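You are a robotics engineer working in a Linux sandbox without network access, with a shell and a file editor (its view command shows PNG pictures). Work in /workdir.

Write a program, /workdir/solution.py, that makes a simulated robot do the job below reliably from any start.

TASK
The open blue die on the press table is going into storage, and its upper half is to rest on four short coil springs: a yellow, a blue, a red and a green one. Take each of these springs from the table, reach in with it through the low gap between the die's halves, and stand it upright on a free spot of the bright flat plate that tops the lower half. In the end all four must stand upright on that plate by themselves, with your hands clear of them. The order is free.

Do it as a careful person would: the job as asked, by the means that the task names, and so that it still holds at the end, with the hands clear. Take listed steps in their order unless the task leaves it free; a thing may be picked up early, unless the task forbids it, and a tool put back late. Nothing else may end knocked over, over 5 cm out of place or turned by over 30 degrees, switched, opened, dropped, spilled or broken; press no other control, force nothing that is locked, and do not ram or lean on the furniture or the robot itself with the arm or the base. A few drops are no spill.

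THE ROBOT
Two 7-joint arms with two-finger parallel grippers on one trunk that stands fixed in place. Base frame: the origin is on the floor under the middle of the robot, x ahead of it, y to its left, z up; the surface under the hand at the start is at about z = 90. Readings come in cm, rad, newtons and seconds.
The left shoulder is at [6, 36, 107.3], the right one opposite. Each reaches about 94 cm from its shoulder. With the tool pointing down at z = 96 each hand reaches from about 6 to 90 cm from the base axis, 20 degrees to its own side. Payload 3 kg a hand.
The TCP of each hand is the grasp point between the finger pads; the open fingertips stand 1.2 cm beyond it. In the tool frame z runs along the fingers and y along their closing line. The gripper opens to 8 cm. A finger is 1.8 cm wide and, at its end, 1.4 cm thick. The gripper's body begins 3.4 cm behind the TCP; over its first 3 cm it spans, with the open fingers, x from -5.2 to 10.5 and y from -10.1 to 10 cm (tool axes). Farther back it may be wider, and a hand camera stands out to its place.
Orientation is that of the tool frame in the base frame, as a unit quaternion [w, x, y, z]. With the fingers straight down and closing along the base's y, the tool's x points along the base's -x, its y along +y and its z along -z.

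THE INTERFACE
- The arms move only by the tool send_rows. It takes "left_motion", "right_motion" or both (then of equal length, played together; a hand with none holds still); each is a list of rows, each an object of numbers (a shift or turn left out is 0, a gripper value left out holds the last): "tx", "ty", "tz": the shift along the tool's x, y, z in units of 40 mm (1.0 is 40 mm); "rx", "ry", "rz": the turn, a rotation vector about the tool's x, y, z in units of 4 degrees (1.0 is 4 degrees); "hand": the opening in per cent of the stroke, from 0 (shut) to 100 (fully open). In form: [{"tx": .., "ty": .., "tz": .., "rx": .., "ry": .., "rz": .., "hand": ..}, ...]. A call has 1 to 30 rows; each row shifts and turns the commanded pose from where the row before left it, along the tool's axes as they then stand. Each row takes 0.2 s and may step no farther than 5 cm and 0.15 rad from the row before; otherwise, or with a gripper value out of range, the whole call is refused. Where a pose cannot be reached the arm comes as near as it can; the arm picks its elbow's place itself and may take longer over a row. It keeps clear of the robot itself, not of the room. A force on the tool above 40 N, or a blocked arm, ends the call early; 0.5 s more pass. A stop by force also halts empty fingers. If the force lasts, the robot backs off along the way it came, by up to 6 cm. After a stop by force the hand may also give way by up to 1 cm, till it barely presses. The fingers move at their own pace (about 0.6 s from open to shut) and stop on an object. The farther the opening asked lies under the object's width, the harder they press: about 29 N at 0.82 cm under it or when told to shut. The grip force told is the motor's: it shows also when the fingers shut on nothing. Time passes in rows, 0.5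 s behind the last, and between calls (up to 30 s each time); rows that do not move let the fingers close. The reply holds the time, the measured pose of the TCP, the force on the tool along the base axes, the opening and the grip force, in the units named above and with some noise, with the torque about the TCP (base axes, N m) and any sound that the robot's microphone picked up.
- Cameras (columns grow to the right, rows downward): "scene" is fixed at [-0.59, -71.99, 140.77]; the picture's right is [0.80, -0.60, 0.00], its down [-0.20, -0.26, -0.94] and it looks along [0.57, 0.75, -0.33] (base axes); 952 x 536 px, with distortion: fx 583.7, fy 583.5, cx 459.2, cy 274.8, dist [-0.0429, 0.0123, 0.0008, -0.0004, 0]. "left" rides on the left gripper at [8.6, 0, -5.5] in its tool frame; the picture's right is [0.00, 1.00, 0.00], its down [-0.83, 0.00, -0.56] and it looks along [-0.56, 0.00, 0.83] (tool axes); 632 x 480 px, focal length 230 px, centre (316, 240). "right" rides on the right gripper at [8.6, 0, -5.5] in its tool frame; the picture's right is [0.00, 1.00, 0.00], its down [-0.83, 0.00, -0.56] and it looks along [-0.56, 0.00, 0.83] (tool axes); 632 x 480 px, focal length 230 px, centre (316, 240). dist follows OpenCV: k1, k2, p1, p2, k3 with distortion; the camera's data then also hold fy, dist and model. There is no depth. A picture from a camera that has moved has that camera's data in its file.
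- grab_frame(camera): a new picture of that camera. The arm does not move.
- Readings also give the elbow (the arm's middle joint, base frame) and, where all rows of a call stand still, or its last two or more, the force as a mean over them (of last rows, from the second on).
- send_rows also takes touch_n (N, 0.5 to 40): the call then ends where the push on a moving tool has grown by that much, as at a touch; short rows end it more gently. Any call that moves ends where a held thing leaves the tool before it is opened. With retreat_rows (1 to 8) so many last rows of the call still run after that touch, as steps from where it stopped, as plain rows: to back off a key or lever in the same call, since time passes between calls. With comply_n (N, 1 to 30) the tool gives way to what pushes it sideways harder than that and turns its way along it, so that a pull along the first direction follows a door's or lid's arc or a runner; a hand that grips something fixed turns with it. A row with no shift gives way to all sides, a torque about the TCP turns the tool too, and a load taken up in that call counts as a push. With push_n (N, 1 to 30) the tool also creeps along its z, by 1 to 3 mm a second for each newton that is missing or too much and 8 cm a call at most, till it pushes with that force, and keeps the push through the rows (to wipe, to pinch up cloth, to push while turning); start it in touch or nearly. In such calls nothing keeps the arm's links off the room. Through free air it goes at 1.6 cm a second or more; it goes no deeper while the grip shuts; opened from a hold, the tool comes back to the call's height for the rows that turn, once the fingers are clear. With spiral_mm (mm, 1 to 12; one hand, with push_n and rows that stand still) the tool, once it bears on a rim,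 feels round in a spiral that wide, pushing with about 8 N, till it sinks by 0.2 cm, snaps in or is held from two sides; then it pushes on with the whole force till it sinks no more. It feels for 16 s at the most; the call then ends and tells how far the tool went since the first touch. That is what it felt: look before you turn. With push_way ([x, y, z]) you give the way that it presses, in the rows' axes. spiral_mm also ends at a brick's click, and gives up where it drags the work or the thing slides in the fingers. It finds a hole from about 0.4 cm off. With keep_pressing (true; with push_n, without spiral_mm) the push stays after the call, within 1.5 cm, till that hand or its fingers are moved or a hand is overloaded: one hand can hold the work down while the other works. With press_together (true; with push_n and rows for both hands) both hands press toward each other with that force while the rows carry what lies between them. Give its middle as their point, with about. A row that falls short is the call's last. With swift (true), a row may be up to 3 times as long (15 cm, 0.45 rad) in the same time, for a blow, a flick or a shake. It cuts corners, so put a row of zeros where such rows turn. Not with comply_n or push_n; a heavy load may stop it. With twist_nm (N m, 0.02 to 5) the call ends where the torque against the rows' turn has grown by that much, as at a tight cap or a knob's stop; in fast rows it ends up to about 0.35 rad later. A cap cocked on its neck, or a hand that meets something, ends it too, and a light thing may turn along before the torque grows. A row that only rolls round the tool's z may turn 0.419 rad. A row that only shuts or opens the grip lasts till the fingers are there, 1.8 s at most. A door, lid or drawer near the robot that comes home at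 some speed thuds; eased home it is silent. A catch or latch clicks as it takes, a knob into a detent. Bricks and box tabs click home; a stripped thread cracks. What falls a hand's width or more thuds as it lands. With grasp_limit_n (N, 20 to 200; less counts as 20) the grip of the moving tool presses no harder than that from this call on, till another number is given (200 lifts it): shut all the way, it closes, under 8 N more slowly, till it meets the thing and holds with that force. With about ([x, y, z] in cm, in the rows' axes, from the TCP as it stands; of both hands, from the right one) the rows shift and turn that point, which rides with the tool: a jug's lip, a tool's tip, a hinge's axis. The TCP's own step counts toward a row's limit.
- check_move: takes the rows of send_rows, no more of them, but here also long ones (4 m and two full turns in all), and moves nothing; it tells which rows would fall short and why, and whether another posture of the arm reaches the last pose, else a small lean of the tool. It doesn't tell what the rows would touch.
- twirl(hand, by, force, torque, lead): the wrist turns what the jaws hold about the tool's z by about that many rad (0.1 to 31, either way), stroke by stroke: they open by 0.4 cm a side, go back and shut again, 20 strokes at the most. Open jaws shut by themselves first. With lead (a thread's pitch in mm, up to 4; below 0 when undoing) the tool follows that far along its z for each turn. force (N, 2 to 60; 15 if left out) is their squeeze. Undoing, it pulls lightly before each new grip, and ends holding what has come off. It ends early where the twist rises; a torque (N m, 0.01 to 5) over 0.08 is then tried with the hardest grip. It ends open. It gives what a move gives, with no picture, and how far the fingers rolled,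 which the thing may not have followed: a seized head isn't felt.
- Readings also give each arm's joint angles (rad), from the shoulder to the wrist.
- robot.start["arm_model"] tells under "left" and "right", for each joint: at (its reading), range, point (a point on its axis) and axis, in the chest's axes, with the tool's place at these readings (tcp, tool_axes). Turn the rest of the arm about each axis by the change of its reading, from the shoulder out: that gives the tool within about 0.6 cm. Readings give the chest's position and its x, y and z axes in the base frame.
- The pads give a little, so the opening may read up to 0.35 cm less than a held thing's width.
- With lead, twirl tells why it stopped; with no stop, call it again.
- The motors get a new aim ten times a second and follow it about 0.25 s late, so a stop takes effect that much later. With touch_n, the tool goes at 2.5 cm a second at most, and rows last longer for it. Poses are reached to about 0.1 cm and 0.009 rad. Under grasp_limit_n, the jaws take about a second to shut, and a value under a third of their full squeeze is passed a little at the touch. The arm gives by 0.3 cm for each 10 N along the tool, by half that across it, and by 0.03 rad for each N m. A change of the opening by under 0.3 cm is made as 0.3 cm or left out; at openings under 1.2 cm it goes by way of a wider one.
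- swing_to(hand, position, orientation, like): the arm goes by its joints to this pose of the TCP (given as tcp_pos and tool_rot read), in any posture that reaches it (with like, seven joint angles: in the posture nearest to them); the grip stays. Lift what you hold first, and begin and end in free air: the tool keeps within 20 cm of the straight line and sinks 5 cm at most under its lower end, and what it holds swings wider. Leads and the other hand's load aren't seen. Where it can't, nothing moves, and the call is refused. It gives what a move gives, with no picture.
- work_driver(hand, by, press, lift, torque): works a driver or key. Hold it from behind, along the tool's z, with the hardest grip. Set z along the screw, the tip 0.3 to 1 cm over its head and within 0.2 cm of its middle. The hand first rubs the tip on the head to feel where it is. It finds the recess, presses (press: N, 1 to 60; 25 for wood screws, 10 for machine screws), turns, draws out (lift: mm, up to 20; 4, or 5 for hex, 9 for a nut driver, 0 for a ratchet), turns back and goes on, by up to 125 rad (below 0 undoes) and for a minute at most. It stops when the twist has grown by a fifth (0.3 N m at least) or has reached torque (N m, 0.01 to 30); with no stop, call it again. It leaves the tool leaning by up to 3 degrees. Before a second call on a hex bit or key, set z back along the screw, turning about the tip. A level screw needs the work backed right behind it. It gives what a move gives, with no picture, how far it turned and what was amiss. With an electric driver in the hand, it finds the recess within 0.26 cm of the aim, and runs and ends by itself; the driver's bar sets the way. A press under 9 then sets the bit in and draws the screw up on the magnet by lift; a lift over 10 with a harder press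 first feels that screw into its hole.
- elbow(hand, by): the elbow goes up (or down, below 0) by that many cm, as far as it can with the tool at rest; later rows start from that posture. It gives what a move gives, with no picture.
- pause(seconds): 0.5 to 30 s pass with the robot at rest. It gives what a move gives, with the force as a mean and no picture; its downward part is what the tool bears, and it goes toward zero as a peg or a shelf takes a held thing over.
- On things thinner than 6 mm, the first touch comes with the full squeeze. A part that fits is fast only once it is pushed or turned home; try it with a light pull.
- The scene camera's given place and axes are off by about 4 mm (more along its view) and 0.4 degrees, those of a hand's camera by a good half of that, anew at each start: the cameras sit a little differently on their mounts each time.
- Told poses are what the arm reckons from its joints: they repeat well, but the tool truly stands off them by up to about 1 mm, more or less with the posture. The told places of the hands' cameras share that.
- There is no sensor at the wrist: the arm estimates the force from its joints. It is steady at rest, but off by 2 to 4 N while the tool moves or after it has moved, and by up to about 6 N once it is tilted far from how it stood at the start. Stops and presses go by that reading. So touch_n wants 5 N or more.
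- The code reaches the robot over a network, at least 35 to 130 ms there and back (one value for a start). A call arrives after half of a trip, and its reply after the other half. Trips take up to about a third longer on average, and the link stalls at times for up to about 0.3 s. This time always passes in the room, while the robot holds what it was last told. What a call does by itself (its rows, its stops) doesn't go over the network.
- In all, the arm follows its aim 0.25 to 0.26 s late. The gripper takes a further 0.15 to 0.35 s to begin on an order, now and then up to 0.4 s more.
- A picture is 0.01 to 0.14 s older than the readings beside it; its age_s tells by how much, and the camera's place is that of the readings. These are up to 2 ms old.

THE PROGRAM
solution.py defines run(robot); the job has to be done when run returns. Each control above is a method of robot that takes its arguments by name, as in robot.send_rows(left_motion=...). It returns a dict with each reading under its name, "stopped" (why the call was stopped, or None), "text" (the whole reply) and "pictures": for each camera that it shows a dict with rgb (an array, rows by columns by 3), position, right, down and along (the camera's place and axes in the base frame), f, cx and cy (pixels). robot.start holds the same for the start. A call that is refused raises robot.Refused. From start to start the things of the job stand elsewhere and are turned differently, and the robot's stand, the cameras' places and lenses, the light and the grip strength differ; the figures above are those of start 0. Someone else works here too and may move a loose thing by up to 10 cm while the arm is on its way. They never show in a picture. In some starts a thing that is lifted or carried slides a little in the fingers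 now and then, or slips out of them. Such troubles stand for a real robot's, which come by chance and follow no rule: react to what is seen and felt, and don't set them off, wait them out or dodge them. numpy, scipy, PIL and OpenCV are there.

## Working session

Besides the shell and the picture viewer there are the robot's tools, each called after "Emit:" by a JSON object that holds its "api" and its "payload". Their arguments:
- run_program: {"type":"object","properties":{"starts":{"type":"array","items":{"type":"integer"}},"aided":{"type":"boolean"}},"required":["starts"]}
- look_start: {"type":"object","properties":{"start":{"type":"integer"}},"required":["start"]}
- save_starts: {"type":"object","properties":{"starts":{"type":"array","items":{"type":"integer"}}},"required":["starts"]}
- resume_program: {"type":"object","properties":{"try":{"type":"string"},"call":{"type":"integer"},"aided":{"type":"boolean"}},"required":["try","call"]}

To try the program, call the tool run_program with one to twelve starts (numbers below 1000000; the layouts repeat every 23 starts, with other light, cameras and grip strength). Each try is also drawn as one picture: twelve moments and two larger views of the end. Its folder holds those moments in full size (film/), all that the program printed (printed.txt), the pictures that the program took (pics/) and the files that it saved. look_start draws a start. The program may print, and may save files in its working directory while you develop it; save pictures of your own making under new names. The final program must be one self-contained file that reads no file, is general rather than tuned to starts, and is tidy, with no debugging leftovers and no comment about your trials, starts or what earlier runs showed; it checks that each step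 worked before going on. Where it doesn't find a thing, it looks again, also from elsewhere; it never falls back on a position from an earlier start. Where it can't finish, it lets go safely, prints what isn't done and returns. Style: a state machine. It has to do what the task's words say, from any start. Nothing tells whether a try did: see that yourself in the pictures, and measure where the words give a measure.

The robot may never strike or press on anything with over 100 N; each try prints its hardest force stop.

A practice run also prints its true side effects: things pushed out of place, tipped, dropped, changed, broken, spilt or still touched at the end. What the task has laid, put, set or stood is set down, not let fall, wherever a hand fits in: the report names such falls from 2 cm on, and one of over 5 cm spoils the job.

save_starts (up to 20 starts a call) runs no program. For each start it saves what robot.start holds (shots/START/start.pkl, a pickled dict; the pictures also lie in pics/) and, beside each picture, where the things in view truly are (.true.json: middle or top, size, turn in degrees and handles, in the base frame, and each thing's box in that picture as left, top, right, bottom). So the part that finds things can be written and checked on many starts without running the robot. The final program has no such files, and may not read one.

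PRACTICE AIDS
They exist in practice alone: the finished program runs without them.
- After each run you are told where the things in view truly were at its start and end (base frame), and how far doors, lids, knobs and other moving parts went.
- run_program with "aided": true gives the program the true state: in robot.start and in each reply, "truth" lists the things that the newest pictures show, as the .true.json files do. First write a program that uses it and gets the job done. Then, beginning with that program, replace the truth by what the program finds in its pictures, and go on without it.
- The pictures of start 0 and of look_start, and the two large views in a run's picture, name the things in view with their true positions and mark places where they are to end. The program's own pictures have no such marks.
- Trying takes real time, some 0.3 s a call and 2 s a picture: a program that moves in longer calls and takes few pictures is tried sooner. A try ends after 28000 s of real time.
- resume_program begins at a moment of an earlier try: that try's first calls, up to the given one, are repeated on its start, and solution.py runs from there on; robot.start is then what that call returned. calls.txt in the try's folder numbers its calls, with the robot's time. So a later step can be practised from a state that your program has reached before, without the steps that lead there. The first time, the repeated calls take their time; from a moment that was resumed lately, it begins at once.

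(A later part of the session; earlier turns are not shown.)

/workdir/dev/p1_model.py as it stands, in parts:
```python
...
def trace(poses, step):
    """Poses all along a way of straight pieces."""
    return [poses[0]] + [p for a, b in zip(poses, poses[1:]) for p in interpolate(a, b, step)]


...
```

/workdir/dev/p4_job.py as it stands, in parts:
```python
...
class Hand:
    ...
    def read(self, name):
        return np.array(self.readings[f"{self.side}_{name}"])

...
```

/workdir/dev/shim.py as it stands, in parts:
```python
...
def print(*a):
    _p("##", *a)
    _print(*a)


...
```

```bash
cd /workdir; cut -c1-230 runs/008_start3/trace.txt
```

```text
== survey None missing ['blue', 'green', 'red', 'yellow'] {}
     1 send_rows r t=4.2 [ 25.04 -57.82 135.22] yaw -90 pitch 89.9 q [ 0.03 -0.84 -0.41  1.96 -0.33  1.96 -0.39] w 8.00 F [-2.2 -0.2  0.7]   
     2 send_rows r t=5.3 [ 24.99 -57.85 135.16] yaw -117 pitch 89.7 q [ 0.03 -0.84 -0.41  1.96 -0.33  1.96 -0.39] w 6.00 F [-2.6 -0.6  0. ]   
     3 send_rows l t=9.3 [ 24.92  57.85 135.2 ] yaw -135 pitch 89.8 q [ 0.32 -0.95 -0.5   1.93 -0.45  2.05 -0.2 ] w 8.00 F [ 0.6 -0.1  0.4]   
     4 send_rows l t=10.4 [ 25.03  57.86 135.18] yaw 76 pitch 89.5 q [ 0.32 -0.95 -0.49  1.94 -0.45  2.04 -0.2 ] w 6.00 F [-0.1  0.1  1.3]   
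== choose None missing [] {'yellow': '[38.18 25.43 93.2 ]', 'blue': '[39.32  3.61 93.2 ]', 'red': '[ 37.91 -15.62  93.2 ]', 'green': '[ 37.56 -30.93  93.2 ]'}
== approach blue missing [] {}
     5 swing_to  r t=16.4 [ 28.56   4.4  139.79] yaw -45 pitch 6.0 q [-0.29 -0.38  1.53  1.63 -1.06  1.99 -0.77] w 6.00 F [-1.7  0.8  2.8]   
     6 swing_to  r t=19.0 [ 39.02   3.58 107.7 ] yaw 0 pitch 29.8 q [-0.63  0.81  1.94  2.48 -1.81  1.59 -1.09] w 6.00 F [-1.7  1.2  0.6]   
     7 send_rows r t=20.4 [ 38.93   3.58 100.74] yaw -0 pitch 29.9 q [-0.52  0.77  1.74  2.52 -1.89  1.55 -0.96] w 6.00 F [-2.   1.9  1.4]   
     8 look right | [38.3 25.5 93.2] t0 | [ 37.8 -30.8  93.2] t0 | [39.5  3.8 93.2] t0 | [ 38.2 -15.3  93.2] t0
     9 send_rows r t=24.2 [38.82  4.01 93.19] yaw 0 pitch 30.3 q [-0.32  0.77  1.48  2.5  -2.    1.52 -0.81] w 6.00 F [-3.1  2.3  1. ]   
== take blue missing [] {'blue': '[39.21  3.96 93.2 ]'}
    10 send_rows r t=25.9 [38.82  3.98 93.17] yaw -0 pitch 30.4 q [-0.32  0.77  1.48  2.5  -2.    1.52 -0.81] w 3.60 F [-2.5  2.5  1.5]   
    11 look right | [38.3 25.5 93.2] t0 | [ 37.8 -30.8  93.2] t0 | [39.5  4.  93.2] t0 IN[0.68 0.02 0.03] | [ 38.2 -15.3  93.2] t0
       evidence 0.9 seat [ 0.42  0.12 -0.41]
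    12 send_rows r t=28.1 [ 38.84   3.96 107.74] yaw -0 pitch 30.0 q [-0.62  0.78  1.93  2.47 -1.79  1.58 -1.09] w 3.60 F [-1.   2.  -0.2]   
== carry blue missing [] {}
    13 send_rows r t=30.8 [ 48.17  -0.02 118.52] yaw -4 pitch 29.7 q [-0.8   0.87  2.06  2.3  -1.8   1.59 -1.37] w 3.60 F [-1.3  0.9  0.7]   
    14 swing_to  r t=31.8 [ 48.24  -0.09 118.52] yaw -5 pitch 30.1 q [-0.9   0.73  2.08  2.29 -1.7   1.46 -1.35] w 3.60 F [-1.3  2.2 -0.2]   
    15 look right | [38.3 25.5 93.2] t0 | [ 37.8 -30.8  93.2] t0 | [ 48.9  -0.1 118.5] t0 IN[ 0.66  0.05 -0.02] | [ 38.2 -15.3  93.2] t0
       evidence 12.1 seat [ 0.39  0.19 -0.43]
== place blue missing [] {}
    16 send_rows r t=42.7 [ 73.63  -2.04 115.  ] yaw -5 pitch 29.8 q [-0.51  0.87  1.45  1.72 -1.96  1.14 -1.6 ] w 3.60 F [-4.3  2.1 -0.2]   
    17 send_rows r t=45.3 [ 73.52  -2.09 114.21] yaw -4 pitch 30.2 q [-0.51  0.87  1.44  1.73 -1.96  1.13 -1.59] w 3.60 F [-1.5  0.6  2.2] stopped in row 10 (right hand): TOUCH  
    18 send_rows r t=46.3 [ 73.52  -2.09 114.21] yaw -4 pitch 30.2 q [-0.51  0.87  1.44  1.73 -1.96  1.13 -1.59] w 6.00 F [-1.7  0.9  2.3]   
    19 send_rows r t=49.6 [ 48.17  -0.01 118.45] yaw -5 pitch 29.9 q [-0.92  0.7   2.09  2.29 -1.68  1.43 -1.34] w 6.00 F [-0.6  0.9  2.1]   
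    20 look right | [38.3 25.5 93.2] t0 | [ 37.8 -30.8  93.2] t0 | [ 74.2  -2.1 114.2] t0 | [ 38.2 -15.3  93.2] t0
== choose blue missing [] {'yellow': '[38.18 25.43 93.2 ]', 'blue': '[ 73.87  -2.12 114.21]', 'red': '[ 37.91 -15.62  93.2 ]', 'green': '[ 37.56 -30.93  93.2 ]'}
== approach red missing [] {}
    21 swing_to  r t=53.7 [ 37.66 -15.33 107.71] yaw -50 pitch 30.0 q [-0.94  0.7   2.14  2.52 -1.25  2.   -0.64] w 6.00 F [0.1 2.  2.1]   
    22 send_rows r t=55.1 [ 37.69 -15.41 100.73] yaw -50 pitch 29.9 q [-0.84  0.61  1.94  2.58 -1.28  1.85 -0.53] w 6.00 F [-0.9  1.7  3.5]   
    23 look right | [38.3 25.5 93.2] t0 | [ 37.8 -30.8  93.2] t0 | [ 74.2  -2.1 114.2] t0 | [ 38.2 -15.3  93.2] t0
    24 send_rows r t=59.0 [ 37.95 -14.82  93.18] yaw -50 pitch 30.0 q [-0.55  0.5   1.57  2.57 -1.32  1.68 -0.4 ] w 6.00 F [-0.4  0.8  3.5]   
== take red missing [] {'red': '[ 38.19 -15.07  93.2 ]'}
    25 send_rows r t=60.8 [ 37.94 -14.8   93.17] yaw -50 pitch 30.0 q [-0.55  0.5   1.57  2.57 -1.32  1.68 -0.4 ] w 3.60 F [-0.6  1.2  3. ]   
    26 look right | [38.3 25.5 93.2] t0 | [ 37.8 -30.8  93.2] t0 | [ 74.2  -2.1 114.2] t0 | [ 38.5 -15.4  93.2] t0 IN[0.82 0.04 0.03]
       evidence 19.7 seat [ 0.58  0.12 -0.37]
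    27 send_rows r t=62.4 [ 37.97 -14.86 101.03] yaw -50 pitch 30.1 q [-0.84  0.58  1.94  2.56 -1.26  1.83 -0.53] w 0.00 F [-1.3  1.9  3. ] stopped in row 5 (right hand): the held thing left the tool  
## Trouble: the right hand did not arrive (stopped in row 5 (right hand): the held thing left the tool; the commanded pose is now the measured one).
== recover red missing [] {}
    28 send_rows r t=63.8 [ 37.98 -14.85 101.02] yaw -50 pitch 30.0 q [-0.84  0.58  1.94  2.56 -1.26  1.83 -0.53] w 6.00 F [-1.1  2.1  3.1]   
== choose red missing ['red'] {'yellow': '[38.18 25.43 93.2 ]', 'blue': '[ 73.87  -2.12 114.21]', 'red': '[ 38.19 -15.13 101.03]', 'green': '[ 37.9 -30.2  93.2]'}
== search red missing ['red'] {}
    29 swing_to  r t=65.3 [ 32.92  -2.2  120.52] yaw -20 pitch 30.2 q [-0.74  0.72  2.34  2.33 -1.38  1.98 -1.06] w 6.00 F [-2.2  2.7  1.1]   
    30 look right | [38.3 25.5 93.2] t0 | [ 37.8 -30.8  93.2] t0 | [ 74.2  -2.1 114.2] t0 | [ 38.5 -15.2  93.2] t0
== choose red missing [] {'yellow': '[38.18 25.43 93.2 ]', 'blue': '[ 73.87  -2.12 114.21]', 'red': '[ 38.37 -14.9   93.2 ]', 'green': '[ 37.64 -29.82  93.2 ]'}
== approach red missing [] {}
    31 swing_to  r t=69.3 [ 38.11 -14.68 107.64] yaw -50 pitch 29.9 q [-0.93  0.67  2.12  2.5  -1.24  1.98 -0.64] w 6.00 F [-1.   1.1  4. ]   
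    32 send_rows r t=70.6 [ 38.16 -14.53 100.81] yaw -50 pitch 29.9 q [-0.81  0.57  1.91  2.54 -1.26  1.83 -0.54] w 6.00 F [-1.3  1.9  3. ]   
    33 look right | [38.3 25.5 93.2] t0 | [ 37.8 -30.8  93.2] t0 | [ 74.2  -2.1 114.2] t0 | [ 38.5 -15.2  93.2] t0
    34 send_rows r t=74.8 [ 38.26 -14.79  93.12] yaw -50 pitch 30.0 q [-0.55  0.49  1.56  2.57 -1.32  1.66 -0.41] w 6.00 F [-1.2  0.9  3.9]   
== take red missing [] {'red': '[ 38.51 -15.01  93.2 ]'}
    35 send_rows r t=76.4 [ 38.25 -14.78  93.14] yaw -50 pitch 30.0 q [-0.55  0.49  1.56  2.57 -1.32  1.66 -0.41] w 3.60 F [-1.9  0.5  2.7]   
    36 look right | [38.3 25.5 93.2] t0 | [ 37.8 -30.8  93.2] t0 | [ 74.2  -2.1 114.2] t0 | [ 38.6 -15.2  93.2] t0 IN[ 0.55 -0.01  0.06]
       evidence 20.8 seat [ 0.34  0.08 -0.35]
    37 send_rows r t=78.6 [ 38.34 -14.81 107.8 ] yaw -50 pitch 30.3 q [-0.94  0.66  2.12  2.49 -1.24  1.97 -0.65] w 3.60 F [-0.8  1.4  0.4]   
== carry red missing [] {}
    38 send_rows r t=81.9 [ 48.15  -3.28 118.51] yaw -14 pitch 29.6 q [-0.89  0.76  2.1   2.29 -1.67  1.64 -1.27] w 3.60 F [-2.3  1.1  0.4]   
    39 swing_to  r t=83.2 [ 48.21  -3.35 118.5 ] yaw -14 pitch 30.0 q [-0.63  1.14  2.07  2.31 -1.93  2.01 -1.35] w 3.60 F [-1.7  1.7  1.4]   
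    40 look right | [38.3 25.5 93.2] t0 | [ 37.8 -30.8  93.2] t0 | [ 74.2  -2.1 114.2] t0 | [ 48.8  -3.5 118.6] t0 IN[0.61 0.   0.1 ]
       evidence 24.2 seat [ 0.31  0.11 -0.38]
== place red missing [] {}
    41 send_rows r t=93.1 [ 70.05  -9.19 115.07] yaw -15 pitch 30.0 q [-0.68  1.24  1.79  1.96 -2.23  1.62 -1.62] w 3.60 F [-0.9  1.3 -0.6]   
    42 send_rows r t=96.0 [ 70.07  -9.11 114.11] yaw -15 pitch 30.0 q [-0.68  1.23  1.77  1.97 -2.23  1.61 -1.6 ] w 3.60 F [-0.7  1.1  1.1] stopped in row 12 (right hand): TOUCH  
    43 send_rows r t=96.9 [ 70.07  -9.11 114.11] yaw -15 pitch 30.0 q [-0.68  1.23  1.77  1.97 -2.23  1.61 -1.6 ] w 6.00 F [-1.1  0.9  0.8]   
    44 send_rows r t=99.8 [ 48.22  -3.4  118.52] yaw -15 pitch 29.8 q [-0.64  1.12  2.07  2.31 -1.92  1.99 -1.33] w 6.00 F [-0.4  2.1  1. ]   
    45 look right | [38.3 25.5 93.2] t0 | [ 37.8 -30.8  93.2] t0 | [ 74.2  -2.1 114.2] t0 | [ 70.6  -9.3 114.2] t0
== choose red missing [] {'yellow': '[38.18 25.43 93.2 ]', 'blue': '[ 73.87  -2.12 114.21]', 'red': '[ 70.41  -9.2  114.11]', 'green': '[ 37.92 -30.23  93.2 ]'}
    46 swing_to  r t=104.7 [ 28.57   4.44 139.79] yaw -45 pitch 6.0 q [-0.29 -0.37  1.54  1.63 -1.06  2.   -0.76] w 6.00 F [-1.9  1.5  2.8]   
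    47 swing_to  r t=108.7 [ 25.06 -57.83 135.18] yaw -116 pitch 89.7 q [ 0.15 -0.88 -0.45  1.95 -0.38  1.99 -0.31] w 6.00 F [-1.8 -0.4  1.1]   
== approach green missing [] {}
    48 swing_to  l t=112.7 [ 28.6   -4.37 139.79] yaw 44 pitch 5.8 q [-0.28 -0.37  1.53  1.64 -1.07  2.   -0.76] w 6.00 F [-0.9 -0.6  2.9]   
    49 swing_to  l t=115.5 [ 37.61 -30.01 107.69] yaw -30 pitch 29.8 q [ 0.13  0.87  1.39  1.86 -2.04  1.18 -1.41] w 6.00 F [0.  1.  0.2]   
    50 send_rows l t=116.8 [ 37.56 -30.12 100.63] yaw -30 pitch 29.8 q [ 0.19  0.93  1.28  1.88 -2.15  1.17 -1.31] w 6.00 F [-0.1  0.8 -0.8]   
    51 look left | [38.3 25.5 93.2] t0 | [ 37.8 -30.8  93.2] t0 | [ 74.2  -2.1 114.2] t0 | [ 70.6  -9.3 114.2] t0
    52 send_rows l t=120.7 [ 37.29 -30.23  93.24] yaw -30 pitch 30.3 q [ 0.26  1.02  1.17  1.87 -2.26  1.17 -1.22] w 6.00 F [-1.2  0.   0.6]   
== take green missing [] {'green': '[ 37.58 -30.45  93.2 ]'}
    53 send_rows l t=122.4 [ 37.29 -30.24  93.26] yaw -30 pitch 30.2 q [ 0.26  1.02  1.17  1.87 -2.26  1.17 -1.22] w 3.80 F [-1.5  0.4  0.3]   
    54 look left | [38.3 25.5 93.2] t0 | [ 37.9 -30.6  93.2] t0 IN[ 0.71 -0.   -0.06] | [ 74.2  -2.1 114.2] t0 | [ 70.6  -9.3 114.2] t0
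       evidence 23.1 seat [ 0.28  0.22 -0.14]
    55 send_rows l t=124.9 [ 37.36 -30.23 107.75] yaw -30 pitch 30.3 q [ 0.14  0.88  1.39  1.85 -2.03  1.19 -1.42] w 3.56 F [ 0.   0.5 -0.4]   
== carry green missing [] {}
    56 send_rows l t=128.4 [ 44.59 -10.98 114.85] yaw -0 pitch 30.0 q [-0.43  0.66  1.78  2.13 -1.74  1.48 -1.26] w 0.00 F [-1.9  1.1  0.3] stopped in row 12 (left hand): the held thing left the tool  heard: thud
## Trouble: the left hand did not arrive (stopped in row 12 (left hand): the held thing left the tool; the commanded pose is now the measured one).
== recover green missing [] {}
    57 send_rows l t=130.0 [ 44.6  -10.95 114.83] yaw -0 pitch 30.0 q [-0.43  0.66  1.78  2.13 -1.73  1.48 -1.26] w 6.04 F [-0.7  0.4  0.9]   
== choose green missing ['green'] {'yellow': '[38.18 25.43 93.2 ]', 'blue': '[ 73.87  -2.12 114.21]', 'red': '[ 70.41  -9.2  114.11]', 'green': '[ 44.94 -10.98 114.85]'}
== search green missing ['green'] {}
    58 swing_to  l t=131.6 [ 32.91  -2.35 120.5 ] yaw -0 pitch 30.3 q [-0.65  0.89  2.29  2.41 -1.61  1.83 -1.26] w 6.04 F [1.  0.  0.7]   
    59 look left | [38.3 25.5 93.2] t0 | [46.1  3.1 91.8] t90 | [ 74.2  -2.1 114.2] t0 | [ 70.6  -9.3 114.2] t0
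== choose green missing [] {'yellow': '[38.13 26.01 93.2 ]', 'blue': '[ 73.87  -2.12 114.21]', 'red': '[ 70.41  -9.2  114.11]', 'green': '[45.93  3.34 91.85][1.   0.04 0.  ]'}
== approach yellow missing [] {}
    60 swing_to  l t=135.0 [ 37.99  25.73 107.71] yaw 70 pitch 30.0 q [-0.94  1.1   2.06  2.53 -1.25  2.45 -0.39] w 6.04 F [-0.6 -1.9  3.4]   
    61 send_rows l t=136.3 [ 38.01  25.67 100.7 ] yaw 70 pitch 29.9 q [-0.9   1.1   1.89  2.6  -1.33  2.35 -0.3 ] w 6.04 F [ 1.4 -2.   2. ]   
    62 look left | [38.3 25.5 93.2] t0 | [46.1  3.1 91.8] t90 | [ 74.2  -2.1 114.2] t0 | [ 70.6  -9.3 114.2] t0
    63 send_rows l t=140.3 [37.94 24.98 93.2 ] yaw 70 pitch 29.9 q [-0.81  1.09  1.65  2.62 -1.42  2.24 -0.18] w 6.04 F [-1.3 -1.2  2.2]   
== take yellow missing [] {'yellow': '[37.96 25.3  93.2 ]'}
    64 send_rows l t=142.0 [37.95 24.97 93.22] yaw 70 pitch 30.0 q [-0.81  1.09  1.65  2.62 -1.42  2.24 -0.18] w 3.84 F [-1.2 -1.   2.2]   
    65 look left | [38.1 25.6 93.2] t0 IN[ 0.64  0.08 -0.02] | [46.1  3.1 91.8] t90 | [ 74.2  -2.1 114.2] t0 | [ 70.6  -9.3 114.2] t0
       evidence 10.6 seat [ 0.31  0.25 -0.06]
    66 send_rows l t=144.2 [ 37.76  25.04 107.75] yaw 70 pitch 30.3 q [-0.92  1.09  2.06  2.52 -1.23  2.44 -0.37] w 3.84 F [-1.2 -0.7  0.8]   
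== carry yellow missing [] {}
    67 send_rows l t=148.7 [ 48.25  -1.32 118.28] yaw 15 pitch 30.2 q [-0.5   1.01  1.97  2.17 -1.87  1.96 -1.3 ] w 3.80 F [-0.4  0.9  0.6]   
    68 swing_to  l t=149.6 [ 48.26  -1.23 118.5 ] yaw 15 pitch 29.8 q [-0.46  1.11  1.99  2.19 -1.96  2.05 -1.33] w 3.80 F [0.5 1.  1.6]   
    69 look left | [ 49.1  -1.  118.4] t1 IN[ 0.87  0.   -0.1 ] | [46.1  3.1 91.8] t90 | [ 74.2  -2.1 114.2] t0 | [ 70.6  -9.3 114.2] t0
       evidence 23.4 seat [ 0.54  0.22 -0.09]
== place yellow missing [] {}
    70 send_rows l t=159.5 [ 70.04   4.79 114.88] yaw 15 pitch 30.1 q [-0.55  1.22  1.75  1.87 -2.23  1.65 -1.59] w 3.80 F [-1.3  0.2 -0.4]   
    71 send_rows l t=161.9 [ 69.97   4.76 114.28] yaw 15 pitch 30.0 q [-0.55  1.22  1.74  1.88 -2.23  1.65 -1.58] w 3.80 F [ 0.4 -0.4  2.4] stopped in row 10 (left hand): TOUCH  
    72 send_rows l t=163.1 [ 69.97   4.76 114.28] yaw 15 pitch 29.9 q [-0.55  1.22  1.74  1.88 -2.23  1.65 -1.58] w 6.00 F [ 0.1 -0.5  2.2]   
    73 send_rows l t=166.0 [ 48.13  -1.27 118.59] yaw 15 pitch 30.0 q [-0.47  1.1   1.99  2.19 -1.95  2.04 -1.32] w 6.00 F [-0.1 -0.5  1. ]   
    74 look left | [ 70.7   4.9 114.2] t0 | [46.1  3.1 91.8] t90 | [ 74.2  -2.1 114.2] t0 | [ 70.6  -9.3 114.2] t0
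== choose yellow missing [] {'yellow': '[ 70.31   4.85 114.28]', 'blue': '[ 73.87  -2.12 114.21]', 'red': '[ 70.41  -9.2  114.11]', 'green': '[45.93  3.34 91.85][1.   0.04 0.  ]'}
== approach green missing [] {}
    75 swing_to  l t=167.6 [ 45.63   3.36 106.83] yaw 2 pitch 60.0 q [-0.79  1.18  1.95  2.36 -1.55  1.59 -1.47] w 6.00 F [-1.   0.1  1.2]   
    76 send_rows l t=169.0 [45.6   3.27 99.87] yaw 2 pitch 60.1 q [-0.78  1.2   1.8   2.43 -1.68  1.52 -1.4 ] w 6.00 F [-0.6  1.4  1.5]   
    77 look left | [ 70.7   4.9 114.2] t0 | [46.1  3.1 91.8] t90 | [ 74.2  -2.1 114.2] t0 | [ 70.6  -9.3 114.2] t0
    78 send_rows l t=172.9 [45.49  3.24 92.4 ] yaw 2 pitch 60.1 q [-0.74  1.21  1.62  2.46 -1.83  1.43 -1.31] w 6.00 F [ 0.3 -1.8  1.2]   
== take green missing [] {'green': '[45.81  3.21 91.85][1.   0.04 0.  ]'}
    79 send_rows l t=174.5 [45.49  3.24 92.42] yaw 2 pitch 60.1 q [-0.74  1.21  1.62  2.46 -1.82  1.43 -1.32] w 3.60 F [ 0.3 -1.2  0.9]   
    80 send_rows l t=176.7 [ 45.53   3.19 106.85] yaw 3 pitch 60.0 q [-0.78  1.17  1.95  2.35 -1.55  1.6  -1.46] w 3.60 F [-0.4  0.3 -0.9]   
== put_down green missing [] {}
    81 send_rows l t=179.6 [ 38.04  -2.04 107.76] yaw -60 pitch 59.5 q [-0.82  1.44  1.95  2.49 -1.52  1.27 -2.44] w 3.60 F [-0.2  1.3 -1.6]   
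    82 swing_to  l t=180.8 [ 38.14  -2.12 107.75] yaw -60 pitch 59.9 q [-0.91  1.21  1.93  2.48 -1.39  1.06 -2.47] w 3.60 F [-0.7  0.5 -2.8]   
    83 send_rows l t=187.1 [38.09 -1.9  93.16] yaw -60 pitch 59.9 q [-0.84  1.21  1.55  2.55 -1.78  0.86 -2.31] w 3.60 F [-0.5  0.3 -1.3]   
    84 send_rows l t=189.6 [38.   -2.   92.42] yaw -60 pitch 60.0 q [-0.83  1.21  1.53  2.55 -1.8   0.85 -2.3 ] w 3.60 F [-1.3  0.1  0.6] stopped in row 10 (left hand): TOUCH  
    85 send_rows l t=190.8 [38.   -2.   92.42] yaw -60 pitch 60.0 q [-0.83  1.21  1.53  2.55 -1.8   0.85 -2.3 ] w 6.00 F [-1.4  0.2  0. ]   
    86 send_rows l t=193.1 [ 38.1   -2.16 107.72] yaw -60 pitch 60.0 q [-0.91  1.19  1.93  2.48 -1.37  1.04 -2.47] w 6.00 F [-1.2  0.9 -0.3]   
== choose green missing [] {'yellow': '[ 70.31   4.85 114.28]', 'blue': '[ 73.87  -2.12 114.21]', 'red': '[ 70.41  -9.2  114.11]', 'green': '[38.15 -2.26 91.9 ][ 0.5  -0.87 -0.  ]'}
== approach green missing [] {}
    87 swing_to  l t=195.4 [ 38.18  -2.26 106.74] yaw 120 pitch 60.1 q [-0.23  1.14  1.73  1.71 -0.85  2.11 -2.56] w 6.00 F [-0.6 -1.   2.2]   
    88 send_rows l t=196.8 [38.06 -2.29 99.73] yaw 120 pitch 59.6 q [-0.24  1.22  1.65  1.8  -0.93  2.01 -2.56] w 6.00 F [-1.6 -0.7  1.2]   
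    89 look left | [ 70.7   4.9 114.2] t0 | [38.3 -2.5 91.8] t90 | [ 74.2  -2.1 114.2] t0 | [ 70.6  -9.3 114.2] t0
    90 send_rows l t=200.7 [38.41 -2.23 92.25] yaw 120 pitch 60.5 q [-0.25  1.29  1.54  1.86 -1.03  1.9  -2.56] w 6.00 F [-1.9 -0.5  3.9]   
== take green missing [] {'green': '[38.39 -2.24 91.85][ 0.5  -0.87 -0.  ]'}
    91 send_rows l t=202.0 [38.43 -2.22 92.27] yaw 120 pitch 60.5 q [-0.25  1.29  1.54  1.86 -1.03  1.9  -2.56] w 3.60 F [-1.4 -0.2  4. ]   
    92 send_rows l t=204.2 [ 38.44  -2.31 106.63] yaw 120 pitch 59.8 q [-0.22  1.14  1.72  1.69 -0.85  2.11 -2.57] w 3.60 F [-1.8  0.8 -0.5]   
== carry green missing [] {}
    93 send_rows l t=208.6 [ 48.31  -2.4  118.54] yaw 0 pitch 30.0 q [-0.74  0.88  2.02  2.27 -1.83  1.54 -1.41] w 3.60 F [ 0.2  0.3 -1.7]   
    94 swing_to  l t=209.6 [ 48.21  -2.27 118.52] yaw 0 pitch 30.1 q [-0.65  1.05  2.02  2.28 -1.93  1.7  -1.46] w 3.60 F [0.2 1.7 0.3]   
    95 look left | [ 70.7   4.9 114.2] t0 | [ 48.7  -2.3 118.7] t1 IN[ 0.49 -0.03  0.18] | [ 74.2  -2.1 114.2] t0 | [ 70.6  -9.3 114.2] t0
       evidence 12.4 seat [0.18 0.22 0.13]
== place green missing [] {}
    96 send_rows l t=218.3 [ 67.53  -2.08 115.09] yaw 0 pitch 30.0 q [-0.52  1.14  1.7   1.87 -2.16  1.4  -1.65] w 3.60 F [-0.3  0.2 -0.4]   
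    97 send_rows l t=221.2 [ 67.54  -2.23 114.03] yaw 0 pitch 29.9 q [-0.52  1.14  1.68  1.88 -2.17  1.4  -1.63] w 3.60 F [0.5 1.4 0.8] stopped in row 12 (left hand): TOUCH  
    98 send_rows l t=222.2 [ 67.54  -2.23 114.03] yaw 0 pitch 29.9 q [-0.52  1.14  1.68  1.88 -2.17  1.4  -1.63] w 6.00 F [0.1 1.4 0.5]   
    99 send_rows l t=224.9 [ 48.21  -2.26 118.48] yaw 1 pitch 30.0 q [-0.65  1.03  2.02  2.28 -1.92  1.69 -1.45] w 6.00 F [ 1.  -0.3  0. ]   
   100 look left | [ 70.7   4.9 114.2] t0 | [ 68.   -2.2 114.2] t0 | [ 74.2  -2.1 114.2] t0 | [ 70.6  -9.3 114.2] t0
== choose green missing [] {'yellow': '[ 70.31   4.85 114.28]', 'blue': '[ 73.87  -2.12 114.21]', 'red': '[ 70.41  -9.2  114.11]', 'green': '[ 67.89  -2.23 114.03]'}
== finish green missing [] {}
   101 swing_to  l t=226.2 [ 35.07  -3.88 121.87] yaw 0 pitch 29.9 q [-0.67  0.83  2.26  2.33 -1.61  1.76 -1.29] w 6.00 F [ 1.4 -0.1  0.4]   
## All four springs stand on the plate.
```

View /workdir/runs/008_start3/film.png

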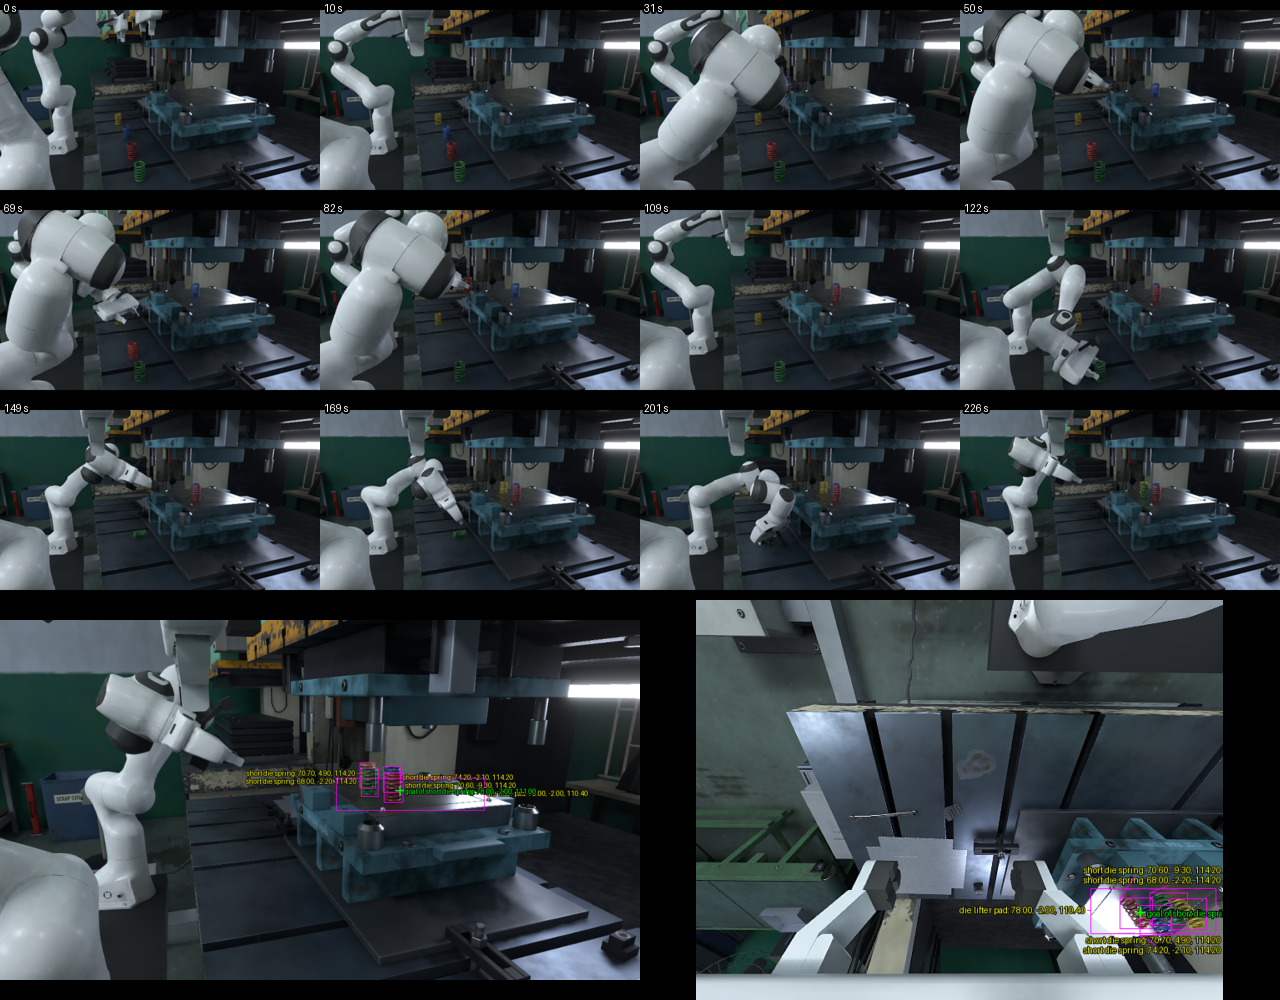

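```bash
cd /workdir; cat > dev/summ.py <<'E'
import sys,glob,re
for d in sorted(glob.glob('/workdir/runs/%s_*'%sys.argv[1]),key=lambda s:int(s.split('start')[-1])):
    out=[]
    try: L=open(d+'/trace.txt').read().split('\n')
    except Exception: continue
    for l in L:
        if l.startswith('=='):
            w=l.split()
            if w[1]=='approach': out.append('|'+w[2][0])
            elif w[1] in('search','put_down','finish'): out.append(w[1].upper())
            elif w[1]=='place': out.append('P')
        elif l.startswith('## '):
            t=l[3:]
            out.append('<DROP>' if 'left the tool' in t else '<moved>' if 'not as it was' in t else '<OK>' if 'All four' in t else '<'+t[:110]+'>')
        elif 'evidence' in l: out.append('e'+str(round(float(l.split()[1]))))
        elif 'LIKE-OFF' in l: out.append('LIKEOFF')
    print(d.split('/')[-1],' '.join(out))
E
python3 dev/summ.py 008
```

```text
008_start0 |b e10 e13 P |r e2 e6 P |y e10 e13 P |g e10 <DROP> SEARCH SEARCH |g PUT_DOWN |g e3 P FINISH <OK>
008_start1 |b e9 e14 P |r e4 e5 P |g e-1 e5 P |y e8 e19 P FINISH <OK>
008_start3 |b e1 e12 P |r e20 <DROP> SEARCH |r e21 e24 P |g e23 <DROP> SEARCH |y e11 e23 P |g PUT_DOWN |g e12 P FINISH <OK>
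008_start8 |b e12 <DROP> SEARCH |b e6 e17 P |r e2 e10 P |g e3 e25 P |y e2 e7 P FINISH <OK>
```

Emit:
{"api": "run_program", "payload": {"starts": [2,4,5,12,13,15,17,18,19,20,21,22], "aided": true}}

```text
start 2: the program ran to its end; ended at 318 s after 131 calls; force stops 0; side effects: none; picture: runs/009_start2/film.png
truly, at the start (base frame, cm): short die spring middle [40.2, 29.3, 93.2], turned -87.0 degrees; die nest top [78.0, 3.0, 111.0], turned -90.0 degrees; short die spring middle [40.0, -25.4, 93.2], turned -150.0 degrees; short die spring middle [39.1, 12.0, 93.2], turned 121.0 degrees; short die spring middle [39.9, -10.0, 93.2], turned 103.0 degrees
truly, at the end (base frame, cm): short die spring middle [67.6, 3.6, 114.2], turned -112.0 degrees; die nest top [78.0, 3.0, 111.0], turned -90.0 degrees; short die spring middle [70.0, 10.6, 114.2], turned -124.0 degrees; short die spring middle [73.8, 3.8, 114.2], turned 109.0 degrees; short die spring middle [70.2, -3.3, 114.2], turned 119.0 degrees; die lifter pad middle [78.0, 3.0, 110.4], slid to -0.0 (shut 0.0, open 5.2)
truly, parts that move: die lifter pad slides from 0 (shut) to 52 (open) mm: -0 at the start, -0 to -0 on the way, -0 at the end
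ommanded pose now lies on the row's line, as far along as the tool got).
Trouble: the right hand did not arrive (stopped in row 7 (right hand): the force on the tool changed by as much as was asked; the commanded pose now lies on the row's line, as far along as the tool got).
Trouble: the right hand did not arrive (stopped in row 7 (right hand): the force on the tool changed by as much as was asked; the commanded pose now lies on the row's line, as far along as the tool got).
Trouble: the right hand did not arrive (stopped in row 7 (right hand): the force on the tool changed by as much as was asked; the commanded pose now lies on the row's line, as far along as the tool got).
Trouble: the right hand did not arrive (stopped in row 7 (right hand): the force on the tool changed by as much as was asked; the commanded pose now lies on the row's line, as far along as the tool got).
Trouble: the right hand did not arrive (stopped in row 7 (right hand): the force on the tool changed by as much as was asked; the commanded pose now lies on the row's line, as far along as the tool got).
Trouble: the right hand did not arrive (stopped in row 7 (right hand): the force on the tool changed by as much as was asked; the commanded pose now lies on the row's line, as far along as the tool got).
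Trouble: the right hand did not arrive (stopped in row 7 (right hand): the force on the tool changed by as much as was asked; the commanded pose now lies on the row's line, as far along as the tool got).
Trouble: the right hand did not arrive (stopped in row 7 (right hand): the force on the tool changed by as much as was asked; the commanded pose now lies on the row's line, as far along as the tool got).
Trouble: the right hand did not arrive (stopped in row 7 (right hand): the force on the tool changed by as much as was asked; the commanded pose now lies on the row's line, as far along as the tool got).
Trouble: the right hand did not arrive (stopped in row 7 (right hand): the force on the tool changed by as much as was asked; the commanded pose now lies on the row's line, as far along as the tool got).
Trouble: the right hand did not arrive (stopped in row 7 (right hand): the force on the tool changed by as much as was asked; the commanded pose now lies on the row's line, as far along as the tool got).
Trouble: the right hand did not arrive (stopped in row 5 (right hand): the held thing left the tool; the commanded pose is now the measured one).
All four springs stand on the plate.

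start 4: the program ran to its end; ended at 208 s after 92 calls; force stops 0; side effects: none; picture: runs/009_start4/film.png
truly, at the start (base frame, cm): short die spring middle [39.0, 8.4, 93.2], turned -109.0 degrees; die nest top [78.0, 3.0, 111.0], turned -90.0 degrees; short die spring middle [39.0, -25.1, 93.2], turned -143.0 degrees; short die spring middle [39.5, -4.9, 93.2], turned 159.0 degrees; short die spring middle [38.3, -11.1, 93.2], turned -91.0 degrees
truly, at the end (base frame, cm): short die spring middle [73.4, 2.9, 114.2], turned -118.0 degrees; die nest top [78.0, 3.0, 111.0], turned -90.0 degrees; short die spring middle [67.1, 3.0, 114.2], turned -141.0 degrees; short die spring middle [69.8, -4.1, 114.2], turned -159.0 degrees; short die spring middle [69.7, 10.0, 114.2], turned -75.0 degrees; die lifter pad middle [78.0, 3.0, 110.4], slid to -0.0 (shut 0.0, open 5.2)
truly, parts that move: die lifter pad slides from 0 (shut) to 52 (open) mm: -0 at the start, -0 to -0 on the way, -0 at the end
Trouble: there is no room round the blue spring.
Trouble: the left hand did not arrive (stopped in row 5 (left hand): the held thing left the tool; the commanded pose is now the measured one).
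Trouble: the left hand did not arrive (stopped in row 5 (left hand): the held thing left the tool; the commanded pose is now the measured one).
All four springs stand on the plate.

start 5: the program ran to its end; ended at 177 s after 68 calls; force stops 0; side effects: none; picture: runs/009_start5/film.png
truly, at the start (base frame, cm): short die spring middle [47.0, 28.2, 93.2], turned 118.0 degrees; die nest top [88.0, -2.0, 111.0], turned -90.0 degrees; short die spring middle [45.3, -27.9, 93.2], turned -121.0 degrees; short die spring middle [46.0, 5.7, 93.2], turned 151.0 degrees; short die spring middle [46.5, -10.7, 93.2], turned -66.0 degrees
truly, at the end (base frame, cm): short die spring middle [77.3, -1.9, 114.2], turned 60.0 degrees; die nest top [88.0, -2.0, 111.0], turned -90.0 degrees; short die spring middle [80.1, 5.0, 114.2], turned -104.0 degrees; short die spring middle [83.9, -1.8, 114.2], turned 146.0 degrees; short die spring middle [80.4, -8.8, 114.2], turned -61.0 degrees
truly, parts that move: die lifter pad slides from 0 (shut) to 52 (open) mm: -0 at the start, -0 to -0 on the way, -0 at the end
All four springs stand on the plate.

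start 12: the program ran to its end; ended at 172 s after 67 calls; force stops 0; side effects: none; picture: runs/009_start12/film.png
truly, at the start (base frame, cm): short die spring middle [43.4, 22.3, 93.2], turned 29.0 degrees; die nest top [83.0, 3.0, 111.0], turned -90.0 degrees; short die spring middle [41.9, -29.0, 93.2], turned -7.0 degrees; short die spring middle [42.9, 0.1, 93.2], turned 77.0 degrees; short die spring middle [42.2, -7.9, 93.2], turned 43.0 degrees
truly, at the end (base frame, cm): short die spring middle [75.4, -3.8, 114.2], turned 9.0 degrees; die nest top [83.0, 3.0, 111.0], turned -90.0 degrees; short die spring middle [72.8, 3.2, 114.2], turned 9.0 degrees; short die spring middle [78.6, 3.3, 114.2], turned 72.0 degrees; short die spring middle [75.2, 10.3, 114.2], turned 59.0 degrees
truly, parts that move: die lifter pad slides from 0 (shut) to 52 (open) mm: -0 at the start, -0 to -0 on the way, -0 at the end
All four springs stand on the plate.

start 13: the program ran to its end; ended at 245 s after 109 calls; force stops 0; side effects: spring tipped; spring on the floor; picture: runs/009_start13/film.png
truly, at the start (base frame, cm): short die spring middle [45.0, 22.0, 93.2], turned 135.0 degrees; die nest top [83.0, 3.0, 111.0], turned -90.0 degrees; short die spring middle [44.6, -8.1, 93.2], turned -27.0 degrees; short die spring middle [45.6, 13.9, 93.2], turned -152.0 degrees; short die spring middle [43.7, 6.7, 93.2], turned -166.0 degrees; die lifter pad middle [83.0, 3.0, 110.4], slid to -0.0 (shut 0.0, open 5.2)
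truly, at the end (base frame, cm): short die spring middle [75.0, -4.0, 114.2], turned 120.0 degrees; die nest top [83.0, 3.0, 111.0], turned -90.0 degrees; short die spring middle [75.2, 10.0, 114.2], turned -8.0 degrees; short die spring middle [78.6, 2.9, 114.2], turned -167.0 degrees
truly, parts that move: die lifter pad slides from 0 (shut) to 52 (open) mm: -0 at the start, -0 to -0 on the way, -0 at the end
Trouble: the right hand did not arrive (stopped in row 5 (right hand): the held thing left the tool; the commanded pose is now the measured one).
Trouble: the right hand did not arrive (stopped in row 5 (right hand): the held thing left the tool; the commanded pose is now the measured one).
Not done: red.

start 15: the program ran to its end; ended at 257 s after 120 calls; force stops 0; side effects: spring tipped; picture: runs/009_start15/film.png
truly, at the start (base frame, cm): short die spring middle [43.0, 26.2, 93.2], turned -90.0 degrees; die nest top [83.0, 8.0, 111.0], turned -90.0 degrees; short die spring middle [44.0, -17.7, 93.2], turned 167.0 degrees; short die spring middle [43.6, 20.0, 93.2], turned 103.0 degrees; short die spring middle [41.8, 3.5, 93.2], turned 159.0 degrees
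truly, at the end (base frame, cm): short die spring middle [75.7, 15.1, 114.2], turned -143.0 degrees; die nest top [83.0, 8.0, 111.0], turned -90.0 degrees; short die spring middle [52.9, 38.7, 91.8], turned 151.0 degrees; short die spring middle [75.4, 1.0, 114.2], turned 41.0 degrees; short die spring middle [79.0, 8.1, 114.2], turned 148.0 degrees
truly, parts that move: die lifter pad slides from 0 (shut) to 52 (open) mm: -0 at the start, -0 to -0 on the way, -0 at the end
Trouble: the right hand did not arrive (stopped in row 10 (right hand): the held thing left the tool; the commanded pose is now the measured one).
The green spring is the wrong way up.
Trouble: the left hand did not arrive (stopped in row 6 (left hand): the held thing left the tool; the commanded pose is now the measured one).
Trouble: the left hand did not arrive (stopped in row 5 (left hand): the held thing left the tool; the commanded pose is now the measured one).
The green spring is the wrong way up.
Trouble: the left hand did not arrive (stopped in row 6 (left hand): the held thing left the tool; the commanded pose is now the measured one).
Trouble: the left hand did not arrive (stopped in row 5 (left hand): the held thing left the tool; the commanded pose is now the measured one).
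Not done: green.

start 17: the program ran to its end; ended at 303 s after 134 calls; force stops 0; side effects: none; picture: runs/009_start17/film.png
truly, at the start (base frame, cm): short die spring middle [42.1, 22.6, 93.2], turned -122.0 degrees; die nest top [83.0, 3.0, 111.0], turned -90.0 degrees; short die spring middle [41.3, -32.6, 93.2], turned -103.0 degrees; short die spring middle [41.5, -1.2, 93.2], turned 75.0 degrees; short die spring middle [43.0, -8.8, 93.2], turned -90.0 degrees
truly, at the end (base frame, cm): short die spring middle [78.5, 3.1, 114.2], turned -130.0 degrees; short die spring middle [75.3, 10.0, 114.2], turned -68.0 degrees; short die spring middle [75.3, -4.0, 114.2], turned 143.0 degrees; short die spring middle [72.7, 3.1, 114.2], turned 68.0 degrees
truly, parts that move: die lifter pad slides from 0 (shut) to 52 (open) mm: -0 at the start, -0 to -0 on the way, -0 at the end
Trouble: the right arm did not finish its swing.
The blue spring is the wrong way up.
Trouble: the right hand did not arrive (stopped in row 18 (right hand): the held thing left the tool; the commanded pose is now the measured one).
Trouble: the right hand did not arrive (stopped in row 8 (right hand): the held thing left the tool; the commanded pose is now the measured one).
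Trouble: there is no room round the red spring.
Trouble: the left hand did not arrive (stopped in row 7 (left hand): the held thing left the tool; the commanded pose is now the measured one).
Trouble: the left hand did not arrive (stopped in row 7 (left hand): the held thing left the tool; the commanded pose is now the measured one).
Trouble: the left hand did not arrive (stopped in row 7 (left hand): the held thing left the tool; the commanded pose is now the measured one).
All four springs stand on the plate.

start 18: the program ran to its end; ended at 170 s after 68 calls; force stops 0; side effects: none; picture: runs/009_start18/film.png
truly, at the start (base frame, cm): short die spring middle [38.3, 23.3, 93.2], turned 96.0 degrees; die nest top [78.0, 3.0, 111.0], turned -90.0 degrees; short die spring middle [37.6, -25.2, 93.2], turned 71.0 degrees; short die spring middle [38.0, 11.6, 93.2], turned -19.0 degrees; short die spring middle [37.5, -12.1, 93.2], turned -1.0 degrees
truly, at the end (base frame, cm): short die spring middle [70.0, -4.0, 114.2], turned 71.0 degrees; short die spring middle [67.6, 3.0, 114.2], turned 92.0 degrees; short die spring middle [73.5, 2.9, 114.2], turned -27.0 degrees; short die spring middle [70.0, 9.9, 114.2], turned 14.0 degrees; die lifter pad middle [78.0, 3.0, 110.4], slid to -0.0 (shut 0.0, open 5.2)
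truly, parts that move: die lifter pad slides from 0 (shut) to 52 (open) mm: -0 at the start, -0 to -0 on the way, -0 at the end
All four springs stand on the plate.

start 19: the program ran to its end; ended at 175 s after 71 calls; force stops 0; side effects: none; picture: runs/009_start19/film.png
truly, at the start (base frame, cm): short die spring middle [47.8, 30.5, 93.2], turned -109.0 degrees; die nest top [88.0, 8.0, 111.0], turned -90.0 degrees; short die spring middle [49.0, -24.6, 93.2], turned 53.0 degrees; short die spring middle [49.0, 13.2, 93.2], turned -60.0 degrees; short die spring middle [49.1, -6.4, 93.2], turned -142.0 degrees
truly, at the end (base frame, cm): short die spring middle [79.5, 1.1, 114.2], turned -122.0 degrees; die nest top [88.0, 8.0, 111.0], turned -90.0 degrees; short die spring middle [77.2, 8.0, 114.2], turned 103.0 degrees; short die spring middle [83.3, 8.0, 114.2], turned -68.0 degrees; short die spring middle [79.8, 14.9, 114.2], turned -128.0 degrees
truly, parts that move: die lifter pad slides from 0 (shut) to 52 (open) mm: -0 at the start, -0 to -0 on the way, -0 at the end
All four springs stand on the plate.

start 20: the program ran to its end; ended at 180 s after 71 calls; force stops 0; side effects: none; picture: runs/009_start20/film.png
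truly, at the start (base frame, cm): short die spring middle [38.0, 27.7, 93.2], turned 30.0 degrees; die nest top [78.0, 8.0, 111.0], turned -90.0 degrees; short die spring middle [39.6, -19.4, 93.2], turned -167.0 degrees; short die spring middle [38.4, 12.1, 93.2], turned -151.0 degrees; short die spring middle [38.5, 1.3, 93.2], turned 48.0 degrees
truly, at the end (base frame, cm): short die spring middle [67.8, 8.3, 114.2], turned 1.0 degrees; die nest top [78.0, 8.0, 111.0], turned -90.0 degrees; short die spring middle [69.7, 15.2, 114.2], turned -151.0 degrees; short die spring middle [73.6, 8.4, 114.2], turned -146.0 degrees; short die spring middle [70.4, 1.3, 114.2], turned 33.0 degrees; die lifter pad middle [78.0, 8.0, 110.4], slid to -0.0 (shut 0.0, open 5.2)
truly, parts that move: die lifter pad slides from 0 (shut) to 52 (open) mm: -0 at the start, -0 to -0 on the way, -0 at the end
All four springs stand on the plate.

start 21: the program ran to its end; ended at 213 s after 84 calls; force stops 0; side effects: none; picture: runs/009_start21/film.png
truly, at the start (base frame, cm): short die spring middle [46.0, 38.2, 93.2], turned 5.0 degrees; die nest top [88.0, 8.0, 111.0], turned -90.0 degrees; short die spring middle [46.5, -5.6, 93.2], turned -30.0 degrees; short die spring middle [46.4, 17.7, 93.2], turned -34.0 degrees; short die spring middle [46.9, 8.4, 93.2], turned 20.0 degrees; clamp nut middle [66.2, 42.2, 94.6], turned -90.0 degrees; front die strap middle [66.2, 44.0, 92.8], turned -90.0 degrees
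truly, at the end (base frame, cm): short die spring middle [78.1, 8.0, 114.2], turned -22.0 degrees; die nest top [88.0, 8.0, 111.0], turned -90.0 degrees; short die spring middle [80.2, 15.1, 114.2], turned -8.0 degrees; short die spring middle [83.7, 8.1, 114.2], turned -58.0 degrees; short die spring middle [80.5, 0.9, 114.2], turned 58.0 degrees
truly, parts that move: die lifter pad slides from 0 (shut) to 52 (open) mm: -0 at the start, -0 to -0 on the way, -0 at the end
Trouble: it found no way there; nothing moved.
All four springs stand on the plate.

start 22: the program ran to its end; ended at 182 s after 72 calls; force stops 0; side effects: none; picture: runs/009_start22/film.png
truly, at the start (base frame, cm): short die spring middle [41.5, 30.2, 93.2], turned -103.0 degrees; die nest top [83.0, 8.0, 111.0], turned -90.0 degrees; short die spring middle [42.3, -9.2, 93.2], turned -35.0 degrees; short die spring middle [41.1, 19.6, 93.2], turned 144.0 degrees; short die spring middle [43.0, 12.5, 93.2], turned -175.0 degrees
truly, at the end (base frame, cm): short die spring middle [72.8, 7.9, 114.2], turned -122.0 degrees; die nest top [83.0, 8.0, 111.0], turned -90.0 degrees; short die spring middle [78.8, 8.0, 114.2], turned -16.0 degrees; short die spring middle [75.1, 1.0, 114.2], turned 130.0 degrees; short die spring middle [75.2, 15.0, 114.2], turned 150.0 degrees
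truly, parts that move: die lifter pad slides from 0 (shut) to 52 (open) mm: -0 at the start, -0 to -0 on the way, -0 at the end
Trouble: there is no room round the red spring.
All four springs stand on the plate.
```

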